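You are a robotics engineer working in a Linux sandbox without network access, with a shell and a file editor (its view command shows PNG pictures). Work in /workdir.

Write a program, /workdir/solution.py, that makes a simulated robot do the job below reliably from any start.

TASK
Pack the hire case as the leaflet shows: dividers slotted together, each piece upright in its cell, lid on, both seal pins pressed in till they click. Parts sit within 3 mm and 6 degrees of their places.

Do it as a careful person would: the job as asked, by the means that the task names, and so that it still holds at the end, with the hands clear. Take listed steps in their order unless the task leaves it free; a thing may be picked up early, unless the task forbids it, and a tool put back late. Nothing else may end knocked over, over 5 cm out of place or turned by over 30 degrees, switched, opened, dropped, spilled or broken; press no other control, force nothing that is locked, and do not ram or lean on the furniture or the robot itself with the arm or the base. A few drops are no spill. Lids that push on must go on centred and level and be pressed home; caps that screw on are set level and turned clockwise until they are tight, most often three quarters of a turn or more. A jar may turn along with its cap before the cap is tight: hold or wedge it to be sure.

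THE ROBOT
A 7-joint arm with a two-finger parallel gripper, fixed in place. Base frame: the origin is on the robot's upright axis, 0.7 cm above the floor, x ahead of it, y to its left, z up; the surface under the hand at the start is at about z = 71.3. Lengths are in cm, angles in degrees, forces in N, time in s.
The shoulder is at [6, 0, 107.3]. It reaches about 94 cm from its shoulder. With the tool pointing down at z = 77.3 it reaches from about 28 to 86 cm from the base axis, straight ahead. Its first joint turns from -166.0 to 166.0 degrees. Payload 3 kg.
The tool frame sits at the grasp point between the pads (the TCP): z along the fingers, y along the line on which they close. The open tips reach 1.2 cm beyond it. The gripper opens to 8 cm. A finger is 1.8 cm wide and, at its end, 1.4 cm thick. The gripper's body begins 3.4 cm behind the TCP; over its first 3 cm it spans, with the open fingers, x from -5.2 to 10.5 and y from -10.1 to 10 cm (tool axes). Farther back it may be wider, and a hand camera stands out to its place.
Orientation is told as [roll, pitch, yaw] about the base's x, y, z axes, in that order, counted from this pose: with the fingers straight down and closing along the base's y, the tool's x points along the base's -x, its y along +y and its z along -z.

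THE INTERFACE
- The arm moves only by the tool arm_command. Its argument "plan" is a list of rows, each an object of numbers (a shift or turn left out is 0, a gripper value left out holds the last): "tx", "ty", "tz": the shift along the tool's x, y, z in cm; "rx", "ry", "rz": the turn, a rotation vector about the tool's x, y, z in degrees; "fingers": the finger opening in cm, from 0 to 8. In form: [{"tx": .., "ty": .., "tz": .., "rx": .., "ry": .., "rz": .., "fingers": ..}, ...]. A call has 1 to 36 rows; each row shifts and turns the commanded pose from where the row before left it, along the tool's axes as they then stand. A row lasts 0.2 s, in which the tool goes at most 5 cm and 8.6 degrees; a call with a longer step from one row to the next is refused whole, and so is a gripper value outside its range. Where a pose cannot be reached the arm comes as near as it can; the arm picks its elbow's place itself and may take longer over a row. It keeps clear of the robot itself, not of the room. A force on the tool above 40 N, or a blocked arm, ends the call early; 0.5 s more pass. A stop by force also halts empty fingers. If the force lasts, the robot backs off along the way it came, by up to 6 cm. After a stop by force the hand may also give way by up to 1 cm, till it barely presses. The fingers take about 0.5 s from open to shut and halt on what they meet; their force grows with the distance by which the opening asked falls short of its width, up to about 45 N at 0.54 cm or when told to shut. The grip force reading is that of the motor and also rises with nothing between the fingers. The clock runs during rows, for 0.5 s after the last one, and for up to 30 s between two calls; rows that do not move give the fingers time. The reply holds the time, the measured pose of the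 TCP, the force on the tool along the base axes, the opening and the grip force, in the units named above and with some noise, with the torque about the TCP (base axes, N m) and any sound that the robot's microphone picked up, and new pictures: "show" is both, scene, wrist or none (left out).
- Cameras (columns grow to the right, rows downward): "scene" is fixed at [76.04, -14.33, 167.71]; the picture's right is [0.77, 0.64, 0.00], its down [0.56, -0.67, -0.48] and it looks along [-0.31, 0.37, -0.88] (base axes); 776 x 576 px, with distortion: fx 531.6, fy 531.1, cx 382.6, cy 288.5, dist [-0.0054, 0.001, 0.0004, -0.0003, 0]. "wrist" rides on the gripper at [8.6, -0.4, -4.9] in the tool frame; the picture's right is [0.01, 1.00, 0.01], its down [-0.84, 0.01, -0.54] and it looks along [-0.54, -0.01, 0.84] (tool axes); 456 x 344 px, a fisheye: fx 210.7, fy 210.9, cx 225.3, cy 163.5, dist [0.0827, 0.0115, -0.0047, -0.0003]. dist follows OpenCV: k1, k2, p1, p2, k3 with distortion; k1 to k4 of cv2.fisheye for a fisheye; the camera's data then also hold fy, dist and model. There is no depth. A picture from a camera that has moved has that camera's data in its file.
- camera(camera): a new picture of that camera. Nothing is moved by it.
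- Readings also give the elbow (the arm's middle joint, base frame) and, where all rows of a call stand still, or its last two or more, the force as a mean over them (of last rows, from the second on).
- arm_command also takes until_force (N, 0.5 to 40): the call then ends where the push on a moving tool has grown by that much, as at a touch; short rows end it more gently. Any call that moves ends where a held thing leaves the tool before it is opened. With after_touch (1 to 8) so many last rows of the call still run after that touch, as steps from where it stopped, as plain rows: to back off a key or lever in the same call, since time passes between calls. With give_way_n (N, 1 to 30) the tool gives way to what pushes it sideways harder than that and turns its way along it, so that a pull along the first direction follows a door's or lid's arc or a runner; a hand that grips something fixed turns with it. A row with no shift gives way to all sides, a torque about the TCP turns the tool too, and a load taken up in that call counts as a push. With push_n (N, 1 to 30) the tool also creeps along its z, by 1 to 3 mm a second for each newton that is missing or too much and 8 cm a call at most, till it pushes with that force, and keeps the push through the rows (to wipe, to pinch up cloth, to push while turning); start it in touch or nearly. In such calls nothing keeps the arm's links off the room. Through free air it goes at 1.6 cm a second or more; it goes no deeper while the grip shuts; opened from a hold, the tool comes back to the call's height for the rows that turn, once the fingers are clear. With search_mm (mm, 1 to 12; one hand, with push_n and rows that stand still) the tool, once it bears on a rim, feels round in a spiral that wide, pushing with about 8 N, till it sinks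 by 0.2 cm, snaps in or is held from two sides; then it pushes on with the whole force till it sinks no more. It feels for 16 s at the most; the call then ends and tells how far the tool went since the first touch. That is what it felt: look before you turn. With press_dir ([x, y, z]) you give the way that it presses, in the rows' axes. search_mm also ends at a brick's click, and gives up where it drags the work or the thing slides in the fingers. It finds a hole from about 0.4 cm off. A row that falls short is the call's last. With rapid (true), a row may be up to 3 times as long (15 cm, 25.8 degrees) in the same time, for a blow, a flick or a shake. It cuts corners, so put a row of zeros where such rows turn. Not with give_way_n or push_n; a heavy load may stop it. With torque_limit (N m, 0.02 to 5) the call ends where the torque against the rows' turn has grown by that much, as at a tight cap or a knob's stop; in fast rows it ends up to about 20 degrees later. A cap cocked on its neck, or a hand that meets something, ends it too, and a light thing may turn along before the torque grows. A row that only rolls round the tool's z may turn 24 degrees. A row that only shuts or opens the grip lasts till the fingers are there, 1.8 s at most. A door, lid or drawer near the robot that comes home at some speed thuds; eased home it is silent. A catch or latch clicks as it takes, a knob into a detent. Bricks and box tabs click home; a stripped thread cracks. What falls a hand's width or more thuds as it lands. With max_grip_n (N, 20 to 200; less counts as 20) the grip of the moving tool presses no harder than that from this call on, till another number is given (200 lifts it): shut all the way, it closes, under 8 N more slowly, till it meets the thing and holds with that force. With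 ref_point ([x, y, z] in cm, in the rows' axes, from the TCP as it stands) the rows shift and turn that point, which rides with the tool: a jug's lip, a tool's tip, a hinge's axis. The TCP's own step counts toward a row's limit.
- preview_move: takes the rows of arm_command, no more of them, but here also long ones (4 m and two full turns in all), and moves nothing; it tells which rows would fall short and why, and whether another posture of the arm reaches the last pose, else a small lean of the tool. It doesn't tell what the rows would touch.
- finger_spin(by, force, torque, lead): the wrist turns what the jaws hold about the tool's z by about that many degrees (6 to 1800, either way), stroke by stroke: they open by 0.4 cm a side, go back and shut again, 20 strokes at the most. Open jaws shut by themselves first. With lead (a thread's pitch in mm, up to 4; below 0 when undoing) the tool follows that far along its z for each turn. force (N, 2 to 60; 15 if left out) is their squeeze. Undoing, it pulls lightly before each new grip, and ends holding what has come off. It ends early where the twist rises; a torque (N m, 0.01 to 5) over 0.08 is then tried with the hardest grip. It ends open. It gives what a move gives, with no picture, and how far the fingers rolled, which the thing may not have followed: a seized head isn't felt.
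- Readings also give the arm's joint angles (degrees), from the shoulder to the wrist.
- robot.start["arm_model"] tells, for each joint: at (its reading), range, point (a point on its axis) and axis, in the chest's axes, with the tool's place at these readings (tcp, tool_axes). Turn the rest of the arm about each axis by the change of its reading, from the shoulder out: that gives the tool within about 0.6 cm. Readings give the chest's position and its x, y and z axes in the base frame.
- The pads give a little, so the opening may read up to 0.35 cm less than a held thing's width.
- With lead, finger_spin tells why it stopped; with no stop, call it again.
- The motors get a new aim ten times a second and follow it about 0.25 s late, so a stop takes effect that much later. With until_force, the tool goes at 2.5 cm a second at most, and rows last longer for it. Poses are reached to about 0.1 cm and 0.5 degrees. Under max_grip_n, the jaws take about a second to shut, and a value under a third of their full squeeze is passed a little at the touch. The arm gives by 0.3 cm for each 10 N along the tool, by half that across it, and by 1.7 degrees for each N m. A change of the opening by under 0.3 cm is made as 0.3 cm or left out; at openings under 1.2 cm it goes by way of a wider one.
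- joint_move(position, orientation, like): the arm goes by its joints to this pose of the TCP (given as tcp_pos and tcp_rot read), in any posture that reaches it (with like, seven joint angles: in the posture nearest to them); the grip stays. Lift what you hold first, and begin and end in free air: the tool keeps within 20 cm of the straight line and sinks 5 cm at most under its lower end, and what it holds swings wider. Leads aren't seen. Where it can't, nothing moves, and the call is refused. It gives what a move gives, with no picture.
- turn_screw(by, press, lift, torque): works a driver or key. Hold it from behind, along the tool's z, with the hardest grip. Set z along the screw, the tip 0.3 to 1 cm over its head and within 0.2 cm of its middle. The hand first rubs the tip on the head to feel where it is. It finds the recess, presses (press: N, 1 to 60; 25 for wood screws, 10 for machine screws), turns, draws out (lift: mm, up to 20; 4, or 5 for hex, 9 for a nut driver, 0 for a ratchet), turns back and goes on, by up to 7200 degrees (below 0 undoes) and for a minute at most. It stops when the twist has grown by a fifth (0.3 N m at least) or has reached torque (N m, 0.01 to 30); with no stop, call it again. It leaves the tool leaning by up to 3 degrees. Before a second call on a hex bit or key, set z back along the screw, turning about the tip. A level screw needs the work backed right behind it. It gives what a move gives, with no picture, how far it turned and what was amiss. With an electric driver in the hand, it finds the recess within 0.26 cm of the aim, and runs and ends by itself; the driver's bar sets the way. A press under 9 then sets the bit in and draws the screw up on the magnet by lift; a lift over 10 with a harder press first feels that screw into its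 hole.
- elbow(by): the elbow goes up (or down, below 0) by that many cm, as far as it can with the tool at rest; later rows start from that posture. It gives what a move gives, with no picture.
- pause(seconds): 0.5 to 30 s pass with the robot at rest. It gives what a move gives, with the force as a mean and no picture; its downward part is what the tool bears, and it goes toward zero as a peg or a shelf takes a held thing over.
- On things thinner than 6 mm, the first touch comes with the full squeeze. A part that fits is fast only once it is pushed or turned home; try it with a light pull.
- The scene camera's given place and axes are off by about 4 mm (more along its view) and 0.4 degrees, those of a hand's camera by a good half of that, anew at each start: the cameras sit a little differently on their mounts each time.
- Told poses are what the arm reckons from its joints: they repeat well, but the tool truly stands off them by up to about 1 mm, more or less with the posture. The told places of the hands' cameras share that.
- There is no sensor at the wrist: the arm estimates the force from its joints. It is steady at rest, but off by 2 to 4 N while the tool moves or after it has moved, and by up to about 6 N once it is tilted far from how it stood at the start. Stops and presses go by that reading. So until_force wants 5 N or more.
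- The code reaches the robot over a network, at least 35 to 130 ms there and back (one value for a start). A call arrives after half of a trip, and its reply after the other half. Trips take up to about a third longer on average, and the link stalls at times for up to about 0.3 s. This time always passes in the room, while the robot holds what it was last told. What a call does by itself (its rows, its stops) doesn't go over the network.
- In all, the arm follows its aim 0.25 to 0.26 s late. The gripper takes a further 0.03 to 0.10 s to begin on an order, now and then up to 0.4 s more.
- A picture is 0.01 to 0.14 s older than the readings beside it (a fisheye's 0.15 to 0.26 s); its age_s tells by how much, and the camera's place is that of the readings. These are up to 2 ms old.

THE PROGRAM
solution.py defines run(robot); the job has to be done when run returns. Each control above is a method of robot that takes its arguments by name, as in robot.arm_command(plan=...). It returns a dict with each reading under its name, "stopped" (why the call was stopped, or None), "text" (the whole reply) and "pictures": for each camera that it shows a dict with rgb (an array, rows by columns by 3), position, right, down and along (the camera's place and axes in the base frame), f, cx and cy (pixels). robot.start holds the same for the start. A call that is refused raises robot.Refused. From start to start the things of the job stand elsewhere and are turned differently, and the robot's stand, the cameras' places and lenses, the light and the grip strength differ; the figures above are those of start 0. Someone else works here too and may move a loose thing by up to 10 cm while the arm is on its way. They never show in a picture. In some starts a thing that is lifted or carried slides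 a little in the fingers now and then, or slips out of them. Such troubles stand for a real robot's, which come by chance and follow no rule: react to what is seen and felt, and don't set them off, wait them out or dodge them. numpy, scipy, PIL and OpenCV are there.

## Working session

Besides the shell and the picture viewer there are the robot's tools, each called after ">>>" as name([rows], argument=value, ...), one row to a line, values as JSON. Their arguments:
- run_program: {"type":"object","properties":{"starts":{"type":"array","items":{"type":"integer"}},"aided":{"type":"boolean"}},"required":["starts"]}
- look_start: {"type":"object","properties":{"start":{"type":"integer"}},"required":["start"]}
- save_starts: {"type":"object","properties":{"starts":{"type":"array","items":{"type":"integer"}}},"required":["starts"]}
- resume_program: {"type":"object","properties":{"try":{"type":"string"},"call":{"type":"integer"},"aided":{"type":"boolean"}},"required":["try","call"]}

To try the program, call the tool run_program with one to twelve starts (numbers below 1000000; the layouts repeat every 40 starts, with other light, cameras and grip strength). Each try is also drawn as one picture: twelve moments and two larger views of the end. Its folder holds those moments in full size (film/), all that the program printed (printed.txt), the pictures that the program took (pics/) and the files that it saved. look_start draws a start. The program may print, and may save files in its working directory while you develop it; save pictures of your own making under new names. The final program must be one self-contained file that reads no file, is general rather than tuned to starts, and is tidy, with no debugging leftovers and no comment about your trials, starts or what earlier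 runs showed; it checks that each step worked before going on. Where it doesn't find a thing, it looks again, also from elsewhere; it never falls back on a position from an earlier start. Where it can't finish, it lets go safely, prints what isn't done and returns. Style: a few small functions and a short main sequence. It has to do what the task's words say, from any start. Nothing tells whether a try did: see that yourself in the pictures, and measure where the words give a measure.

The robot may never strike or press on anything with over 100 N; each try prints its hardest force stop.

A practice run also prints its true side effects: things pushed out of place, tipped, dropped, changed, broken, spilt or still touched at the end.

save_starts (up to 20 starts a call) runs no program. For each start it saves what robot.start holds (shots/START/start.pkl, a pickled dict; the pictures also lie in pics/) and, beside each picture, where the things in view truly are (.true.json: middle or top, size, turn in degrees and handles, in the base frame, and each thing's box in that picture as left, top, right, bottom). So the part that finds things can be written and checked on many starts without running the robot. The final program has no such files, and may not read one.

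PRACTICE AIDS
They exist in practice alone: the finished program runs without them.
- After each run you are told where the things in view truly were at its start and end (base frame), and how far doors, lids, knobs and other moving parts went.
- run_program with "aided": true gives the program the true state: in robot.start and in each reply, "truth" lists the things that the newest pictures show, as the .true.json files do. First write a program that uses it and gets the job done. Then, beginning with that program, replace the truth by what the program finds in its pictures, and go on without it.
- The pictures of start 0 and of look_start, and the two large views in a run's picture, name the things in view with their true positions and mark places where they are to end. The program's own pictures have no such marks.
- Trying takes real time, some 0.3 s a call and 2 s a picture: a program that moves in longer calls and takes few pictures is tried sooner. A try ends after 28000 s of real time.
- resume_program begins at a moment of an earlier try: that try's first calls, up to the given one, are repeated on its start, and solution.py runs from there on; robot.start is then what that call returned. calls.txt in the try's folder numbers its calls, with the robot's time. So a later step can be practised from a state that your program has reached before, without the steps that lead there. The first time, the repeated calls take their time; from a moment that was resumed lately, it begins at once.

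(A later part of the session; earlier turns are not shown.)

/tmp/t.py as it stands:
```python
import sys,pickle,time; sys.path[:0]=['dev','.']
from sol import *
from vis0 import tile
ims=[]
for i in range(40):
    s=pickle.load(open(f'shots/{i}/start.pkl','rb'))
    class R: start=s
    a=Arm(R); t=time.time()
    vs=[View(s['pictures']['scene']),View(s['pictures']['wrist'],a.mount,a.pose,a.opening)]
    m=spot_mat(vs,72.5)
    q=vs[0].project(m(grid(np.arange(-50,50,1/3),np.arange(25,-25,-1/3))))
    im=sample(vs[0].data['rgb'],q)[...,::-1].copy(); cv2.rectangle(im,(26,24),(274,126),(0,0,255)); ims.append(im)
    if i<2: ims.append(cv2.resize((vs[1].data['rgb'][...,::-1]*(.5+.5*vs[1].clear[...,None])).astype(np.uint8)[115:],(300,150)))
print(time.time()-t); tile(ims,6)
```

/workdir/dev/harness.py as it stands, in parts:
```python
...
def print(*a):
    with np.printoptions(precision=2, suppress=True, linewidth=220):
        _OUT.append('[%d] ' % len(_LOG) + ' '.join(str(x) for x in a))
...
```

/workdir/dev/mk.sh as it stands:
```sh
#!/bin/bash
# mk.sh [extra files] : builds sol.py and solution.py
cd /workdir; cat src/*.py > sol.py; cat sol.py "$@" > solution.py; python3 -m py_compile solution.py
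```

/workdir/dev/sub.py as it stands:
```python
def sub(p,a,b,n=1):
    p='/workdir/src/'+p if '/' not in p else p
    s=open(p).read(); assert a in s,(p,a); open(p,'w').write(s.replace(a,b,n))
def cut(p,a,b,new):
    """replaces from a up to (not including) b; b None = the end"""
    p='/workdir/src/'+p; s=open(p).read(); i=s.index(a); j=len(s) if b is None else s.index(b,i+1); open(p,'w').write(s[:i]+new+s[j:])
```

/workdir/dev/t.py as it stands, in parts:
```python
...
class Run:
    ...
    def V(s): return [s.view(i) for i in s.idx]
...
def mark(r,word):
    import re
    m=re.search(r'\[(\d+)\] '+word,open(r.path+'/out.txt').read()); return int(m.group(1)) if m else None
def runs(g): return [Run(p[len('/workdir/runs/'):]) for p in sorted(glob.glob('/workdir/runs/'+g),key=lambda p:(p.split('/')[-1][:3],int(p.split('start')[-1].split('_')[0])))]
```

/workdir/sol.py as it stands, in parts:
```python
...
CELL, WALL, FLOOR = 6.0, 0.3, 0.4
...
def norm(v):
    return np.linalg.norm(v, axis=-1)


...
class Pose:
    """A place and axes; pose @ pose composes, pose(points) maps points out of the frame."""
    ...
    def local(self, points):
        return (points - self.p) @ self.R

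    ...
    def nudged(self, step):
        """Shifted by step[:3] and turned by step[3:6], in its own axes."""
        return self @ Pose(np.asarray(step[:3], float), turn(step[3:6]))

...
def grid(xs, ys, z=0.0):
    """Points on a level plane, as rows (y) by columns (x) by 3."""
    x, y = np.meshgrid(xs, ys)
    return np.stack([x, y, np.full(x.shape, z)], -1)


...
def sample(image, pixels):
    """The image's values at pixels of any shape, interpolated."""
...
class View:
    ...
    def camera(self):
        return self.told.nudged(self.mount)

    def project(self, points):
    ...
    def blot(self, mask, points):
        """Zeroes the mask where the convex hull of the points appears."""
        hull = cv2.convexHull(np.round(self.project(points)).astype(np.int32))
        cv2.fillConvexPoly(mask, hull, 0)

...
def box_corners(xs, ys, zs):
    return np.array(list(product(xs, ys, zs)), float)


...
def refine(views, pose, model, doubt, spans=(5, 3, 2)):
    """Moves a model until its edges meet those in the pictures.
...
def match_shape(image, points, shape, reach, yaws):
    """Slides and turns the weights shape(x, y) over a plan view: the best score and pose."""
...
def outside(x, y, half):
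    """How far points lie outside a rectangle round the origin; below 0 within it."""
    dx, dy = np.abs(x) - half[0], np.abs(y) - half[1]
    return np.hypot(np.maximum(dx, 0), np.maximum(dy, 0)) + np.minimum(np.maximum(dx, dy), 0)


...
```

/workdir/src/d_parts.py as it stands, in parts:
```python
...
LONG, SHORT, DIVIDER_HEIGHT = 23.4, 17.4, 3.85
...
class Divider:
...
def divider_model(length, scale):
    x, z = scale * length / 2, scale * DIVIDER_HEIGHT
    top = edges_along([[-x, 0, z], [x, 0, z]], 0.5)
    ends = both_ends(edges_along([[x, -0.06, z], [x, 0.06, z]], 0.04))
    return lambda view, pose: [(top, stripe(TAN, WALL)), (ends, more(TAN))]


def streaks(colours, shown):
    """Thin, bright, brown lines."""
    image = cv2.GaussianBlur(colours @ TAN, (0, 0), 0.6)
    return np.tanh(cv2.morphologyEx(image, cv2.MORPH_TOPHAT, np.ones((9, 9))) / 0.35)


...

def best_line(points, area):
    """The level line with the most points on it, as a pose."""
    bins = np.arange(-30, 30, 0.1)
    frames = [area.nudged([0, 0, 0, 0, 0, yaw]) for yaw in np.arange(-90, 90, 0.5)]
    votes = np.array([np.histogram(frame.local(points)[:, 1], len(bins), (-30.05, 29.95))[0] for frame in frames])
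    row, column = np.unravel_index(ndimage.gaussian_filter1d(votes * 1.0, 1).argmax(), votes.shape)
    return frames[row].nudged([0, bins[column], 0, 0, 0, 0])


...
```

View /tmp/a.png

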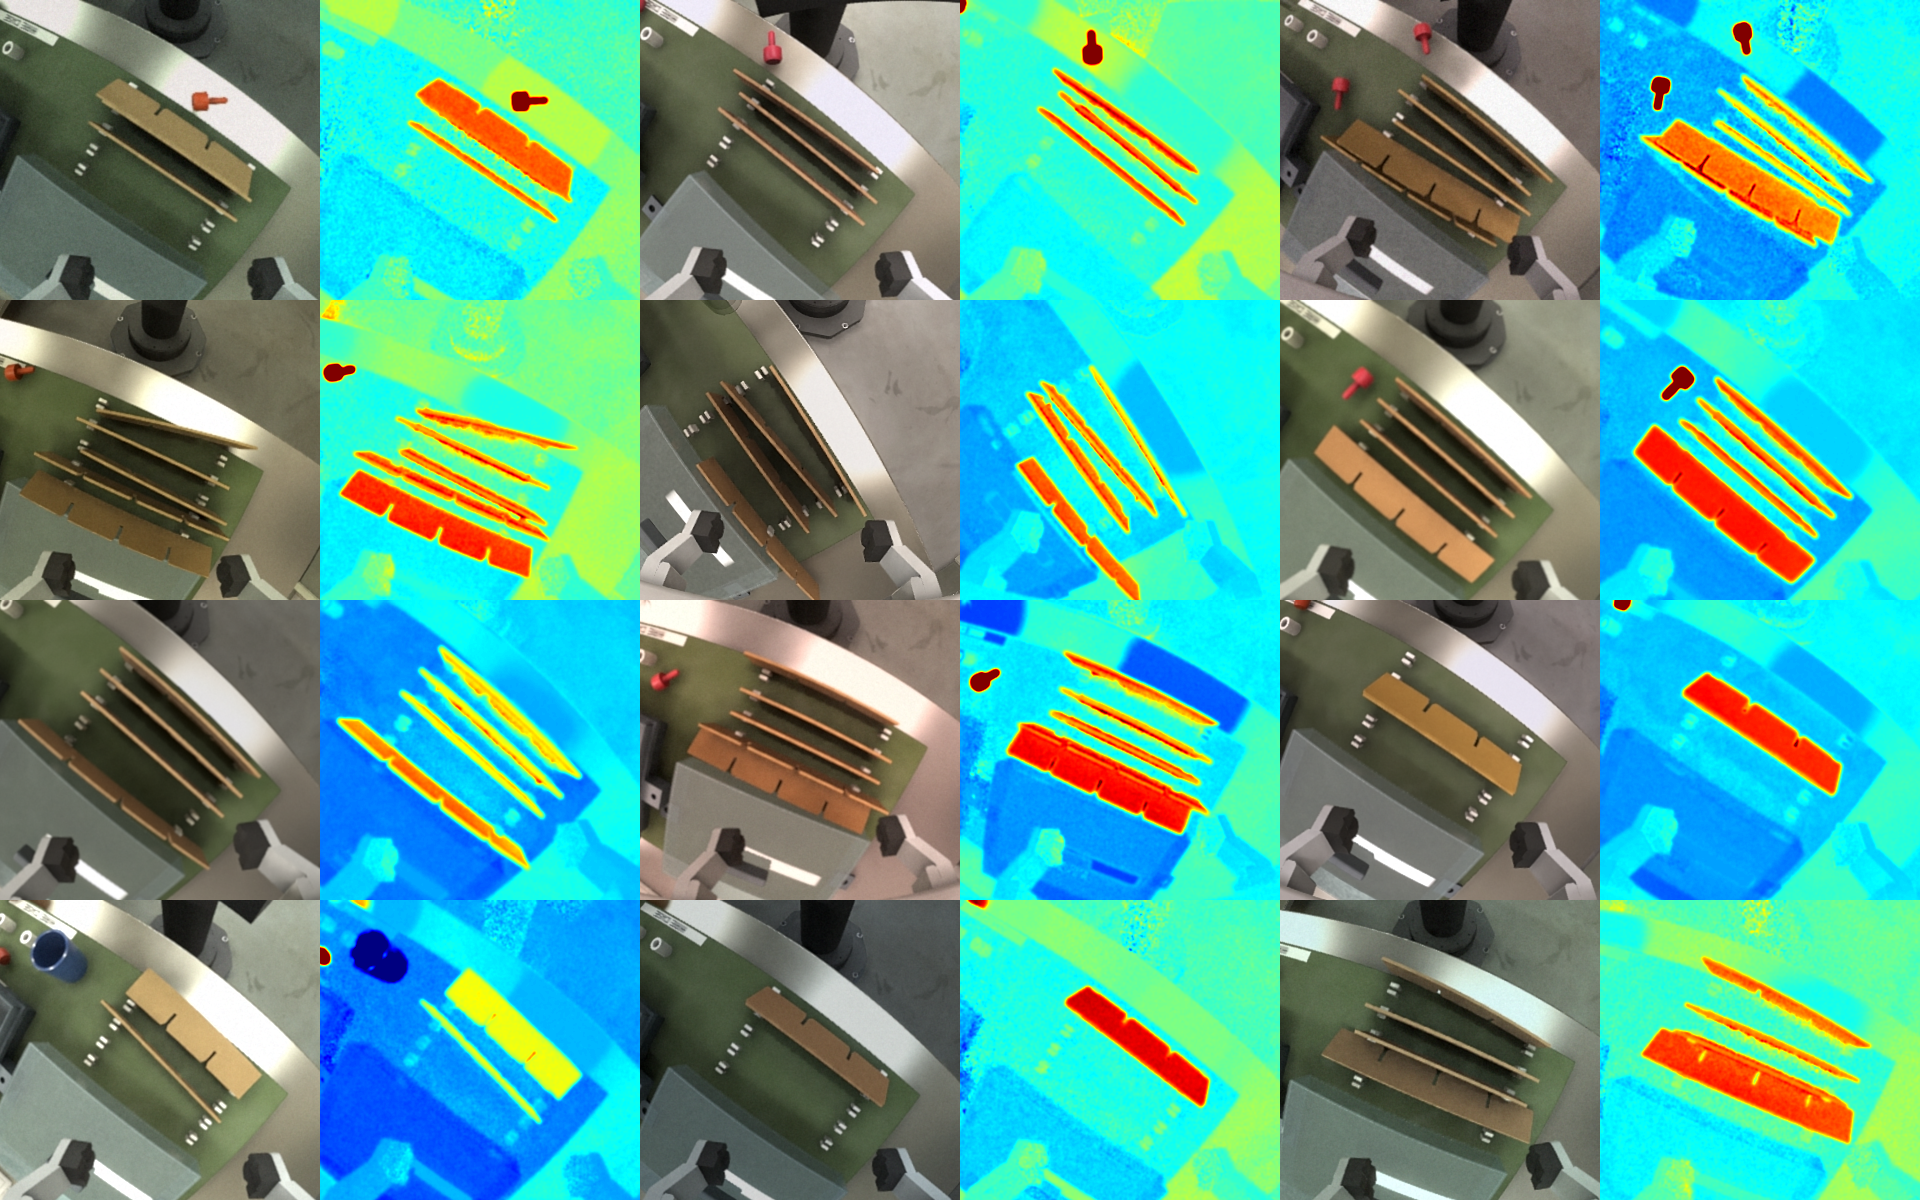

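```bash
cd /workdir && cp -r src src_v016 && cat > /tmp/e.py <<'E'
exec(open('dev/sub.py').read())
cut('d_parts.py','def streaks(','def best_line(','''def divider_solid(length, scale):
    return scale * box_corners((-length / 2, length / 2), (-WALL / 2, WALL / 2), (0, DIVIDER_HEIGHT))


def face_points(length, scale, count=89):
    """Points spread evenly over a divider's face."""
    share = (np.arange(count) + 0.5) / count
    return scale * np.c_[length * (share - 0.5), 0 * share, DIVIDER_HEIGHT * (share * count * 0.618 % 1)]


def brownness(view):
    """1 where the picture shows the dividers' board, -1 where it shows something else, 0 where it can't tell."""
    warmth = np.log(np.exp(view.colour) - 6) @ np.float32([1, -0.8, -0.2])
    warmth -= np.percentile(warmth[view.clear > 0], 60)
    return np.clip((warmth - 0.18) / 0.08, -1, 1) * (warmth < 0.9) * view.clear


def find_dividers(views, area, scale):
    """The dividers that stand on the mat within about 20 cm of a pose."""
    browns = [brownness(view) + 2 * (view.clear == 0) for view in views]

    def board(points):
        return np.min([sample(brown, view.project(points)) for view, brown in zip(views, browns)], 0) % 2.0

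    def is_board(points):
        least = np.min([sample(brown, view.project(points)) for view, brown in zip(views, browns)], 0)
        return (least > 0) & (least < 1.5)

    tops = area(grid(np.arange(-26, 24, 0.1), np.arange(-17, 17, 0.1), scale * DIVIDER_HEIGHT - 0.15))
    tops = tops[is_board(tops)]
    dividers = []
    for _ in range(8):
        line = best_line(tops, area)
        x, y, _ = line.local(tops).T
        run = np.sort(x[np.abs(y) < 0.2])
        run = max(np.split(run, np.nonzero(np.diff(run) > 1.3)[0] + 1), key=len)
        tops = tops[np.abs(y) > 0.5]
        if len(run) > 80 and np.ptp(run) > 0.7 * SHORT:
            length = min((LONG, SHORT), key=lambda size: abs(scale * size - np.ptp(run)))
            pose = line.nudged([(run[0] + run[-1]) / 2, 0, 0, 0, 0, 0])
            fit = refine(views, pose, divider_model(length, scale), (1, 0.2, 0, 0, 0, 1), (4, 2))
            dividers.append(Divider(length, fit.pose, fit.support))
            dividers[-1].face = is_board(fit.pose(face_points(length, scale))).mean()
            dividers[-1].over = is_board(fit.pose(face_points(length, scale) * [1, 1, 0] + (scale * DIVIDER_HEIGHT + 0.6) * Z)).mean()
    return dividers


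def unexplained(view, dividers, scale):
    """The brownness of a picture without the board that belongs to the known dividers."""
    brown, mask = brownness(view), np.ones_like(view.clear)
    for divider in dividers:
        for x in (np.arange(8) - 3.5) * divider.length / 8:
            view.blot(mask, divider.pose(divider_solid(divider.length / 8, scale) + scale * x * X))
    return np.minimum(brown, cv2.erode(mask, np.ones((7, 7))))


def spot_stray(views, area, known, length, scale):
    """Roughly where a divider lies that isn't one of the known ones."""
    def shape(x, y):
        out = outside(x, y, (scale * length / 2, 1.5))
        return np.where(out < 0, 1.0, -0.2 * (out < 2))

    points = area(grid(*[np.arange(-30, 30, 0.4)] * 2, DIVIDER_HEIGHT / 2))
    image = np.mean([sample(unexplained(view, known, scale).clip(0), view.project(points)) for view in views], 0)
    pose = match_shape(image, area.local(points), shape, 16, range(0, 180, 3))[1]
    return area @ pose


def fit_stray(views, middle, known, length, scale):
    """The divider, in any attitude, that covers the most unexplained board and the least else."""
    browns = [cv2.blur(unexplained(view, known, scale), (3, 3)) for view in views]
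    down = -scale * DIVIDER_HEIGHT / 2 * Z
    face = face_points(length, scale) + down

    def attitudes(steps):
        return middle(steps[:, :3]), middle.R @ Rotation.from_euler("xyz", steps[:, 3:], degrees=True).as_matrix()

    def cover(steps):
        places, axes = attitudes(steps)
        points, total = places[:, None] + face @ axes.mT, 0
        for view, brown in zip(views, browns):
            rays = (points - view.camera.p) @ axes
            areas = np.abs(rays) @ [0, DIVIDER_HEIGHT, 2 * WALL] / norm(rays) ** 3
            total = total + np.sum(areas * sample(brown, view.project(points)), 1)
        return total

    random, spread = np.random.default_rng(0), np.array([1.5, 1.5, 1.5, 60, 2, 3])
    steps = spread * random.normal(size=(1500, 6))
    for share in np.geomspace(0.4, 0.02, 14):
        best = steps[np.argsort(-cover(steps))[:20]]
        steps = np.vstack([best, np.repeat(best, 12, 0) + share * spread * random.normal(size=(240, 6))])
    pose = Pose(*(values[0] for values in attitudes(steps)))
    ways = [pose.nudged([0, 0, 0, roll, 0, 0]) @ Pose(down) for roll in (0, 180)]
    pose = max(ways, key=lambda way: slot_contrast(views, way, length, scale))
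    seen = np.array([sample(brown, view.project(pose(face - down))) for view, brown in zip(views, browns)])
    return Divider(length, pose, np.sum(seen > 0.3) / max(np.sum(np.abs(seen) > 0.3), len(face)))


def slot_contrast(views, pose, length, scale):
    """How plainly the slots show: in a long divider's upper half, or in a short one's lower half."""
    xs, zs = ((-CELL, 0, CELL), np.arange(2.5, 3.6, 0.2)) if length == LONG else ((-3, 3), np.arange(0.3, 1.4, 0.2))
    points = pose(scale * grid(np.add.outer(xs, np.arange(-0.9, 1, 0.1)).ravel(), zs)[..., [0, 2, 1]])
    strips = [sample(view.colour, view.project(points)).reshape(len(zs), len(xs), -1, 3) for view in views]
    return np.sum(np.std(np.median(strips, 1), 2))


''')
E
python3 /tmp/e.py; dev/mk.sh dev/harness.py; cat > dev/ts.py <<'E'
exec(open('/workdir/dev/t.py').read())
ims=[]
for r in runs('017*'):
    i=mark(r,'DROP') or 56
    js=[j for j in r.idx if j>=i][:7]; V=[r.view(j) for j in js]; s=r.scale
    area=r.case.nudged([-30*s,-14*s,0,0,0,0])
    t=time.time(); D=find_dividers([V[1],V[3],V[4]] if len(V)>4 else V[1:],area,s)
    print(r.k,'%.1fs'%(time.time()-t),[(d.length,*r.case.local(d.pose.p)[:2].round(1).tolist(),*np.round([d.support,d.face,d.over],2).tolist()) for d in D])
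E
python3 dev/ts.py
```

```text
1 0.4s [(17.4, -28.5, -16.3, 0.71, 0.96, 0.7), (17.4, -28.5, -17.3, 0.07, 1.0, 0.91), (17.4, -29.3, -13.9, 0.97, 0.92, 0.0), (17.4, -29.1, -18.1, 0.07, 0.96, 0.27)]
2 0.3s [(17.4, -29.8, -14.6, 0.37, 0.6, 1.0), (17.4, -30.0, -16.8, 1.0, 0.99, 0.0), (17.4, -28.1, -18.8, 0.87, 0.99, 0.0)]
7 0.5s [(23.4, -29.8, -9.4, 0.23, 0.96, 0.19), (23.4, -29.8, -10.9, 0.04, 0.98, 0.9), (23.4, -30.1, -12.0, 0.02, 0.94, 0.85), (17.4, -32.3, -14.8, 0.95, 0.98, 0.72), (17.4, -30.7, -17.0, 1.0, 0.93, 0.63), (17.4, -32.0, -9.4, 0.8, 0.96, 0.08), (17.4, -27.3, -12.2, 0.05, 0.9, 0.88), (17.4, -31.7, -19.7, 1.0, 0.87, 0.0)]
9 0.4s [(23.4, -30.3, -7.3, 0.1, 0.96, 0.44), (23.4, -29.3, -9.0, 0.03, 0.78, 0.82), (17.4, -32.1, -8.1, 0.0, 1.0, 0.91), (17.4, -29.1, -11.6, 0.79, 0.94, 0.17), (17.4, -31.7, -13.5, 1.0, 0.73, 0.16), (17.4, -27.1, -6.8, 0.41, 0.94, 0.0), (17.4, -27.1, -9.6, 0.0, 0.19, 0.9), (17.4, -31.6, -20.2, 0.57, 0.63, 0.0)]
11 0.3s [(23.4, -39.3, -9.3, 0.64, 0.93, 0.01), (17.4, -31.4, -17.3, 0.86, 0.98, 0.08), (17.4, -31.4, -14.6, 0.75, 0.96, 0.28), (17.4, -33.1, -20.9, 0.75, 0.96, 0.13)]
13 0.4s [(23.4, -29.7, -10.6, 0.01, 0.96, 0.64), (17.4, -30.6, -11.4, 0.0, 0.91, 1.0), (17.4, -29.8, -16.6, 1.0, 0.98, 0.82), (17.4, -29.8, -14.0, 0.97, 0.97, 0.88), (17.4, -29.8, -19.1, 0.69, 0.98, 0.0), (17.4, -26.9, -9.9, 0.0, 0.98, 0.65)]
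15 0.3s [(23.4, -31.3, -9.3, 0.49, 0.88, 0.54), (17.4, -31.3, -14.8, 1.0, 0.94, 0.2), (17.4, -31.3, -17.5, 1.0, 0.98, 0.65), (17.4, -31.3, -20.2, 0.91, 0.96, 0.0)]
16 0.5s [(23.4, -29.4, -10.3, 0.19, 0.97, 0.74), (23.4, -28.3, -11.5, 0.51, 0.94, 0.88), (17.4, -29.5, -14.0, 0.98, 0.97, 0.87), (17.4, -29.4, -9.1, 0.03, 0.99, 0.72), (17.4, -29.5, -16.5, 0.99, 0.98, 0.85), (17.4, -28.3, -20.1, 0.92, 0.98, 0.0), (17.4, -25.5, -11.5, 0.66, 0.94, 0.91), (17.4, -31.8, -8.5, 0.03, 0.98, 0.0)]
17 0.3s [(17.4, -31.0, -14.6, 0.5, 1.0, 0.25), (17.4, -31.1, -15.6, 0.05, 1.0, 0.92), (17.4, -31.4, -16.4, 0.05, 0.99, 0.87)]
18 0.3s [(17.4, -29.6, -18.7, 0.0, 0.97, 0.69), (17.4, -28.8, -14.2, 0.99, 0.96, 0.0), (17.4, -28.8, -18.1, 0.05, 0.89, 0.45)]
20 0.3s [(17.4, -29.8, -16.4, 0.82, 0.96, 0.0), (17.4, -30.0, -17.4, 0.05, 1.0, 0.92), (17.4, -30.2, -18.3, 0.07, 0.97, 0.27)]
25 0.4s [(23.4, -30.2, -11.6, 0.21, 0.9, 0.0), (17.4, -30.7, -13.2, 0.0, 0.94, 1.0), (17.4, -31.0, -14.6, 0.97, 0.93, 0.69), (23.4, -30.7, -12.2, 0.03, 0.96, 0.27), (17.4, -31.0, -17.2, 1.0, 0.94, 0.0), (17.4, -30.6, -21.2, 0.79, 0.94, 0.0), (17.4, -32.4, -13.9, 0.08, 0.69, 0.55)]
```

```bash
cd /workdir && wc -l src/*.py && ls dev runs
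```

```text
  378 src/a_base.py
  142 src/a_fit.py
  118 src/b_case.py
  136 src/c_cups.py
  223 src/d_parts.py
  214 src/e_bench.py
   48 src/f_case.py
  128 src/g_dividers.py
   92 src/h_cups.py
   59 src/i_lid.py
  124 src/j_pins.py
   45 src/z_main.py
 1707 total
dev:
fake.py
harness.py
lib0.py
mk.sh
pics.py
s0.py
sub.py
sum.py
t.py
tc.py
top.py
tp.py
ts.py
tv.py
vis0.py
x1.py
x2.py
x3.py
x4.py
x_common.py

runs:
003_start5
004_start0
005_start0
006_start0
007_start0
008_start0
009_start0
010_start0
010_start1
010_start2
010_start3
010_start4
010_start5
010_start6
010_start7
011_start1
011_start2
012_start0
012_start1
012_start3
012_start4
013_start0
014_start0
014_start4
014_start5
014_start6
015_start10
015_start19
015_start22
015_start4
015_start5
015_start6
016_start10
016_start12
016_start21
016_start22
016_start23
016_start24
016_start27
016_start3
016_start37
016_start8
017_start1
017_start11
017_start13
017_start15
017_start16
017_start17
017_start18
017_start2
017_start20
017_start25
017_start7
017_start9
```

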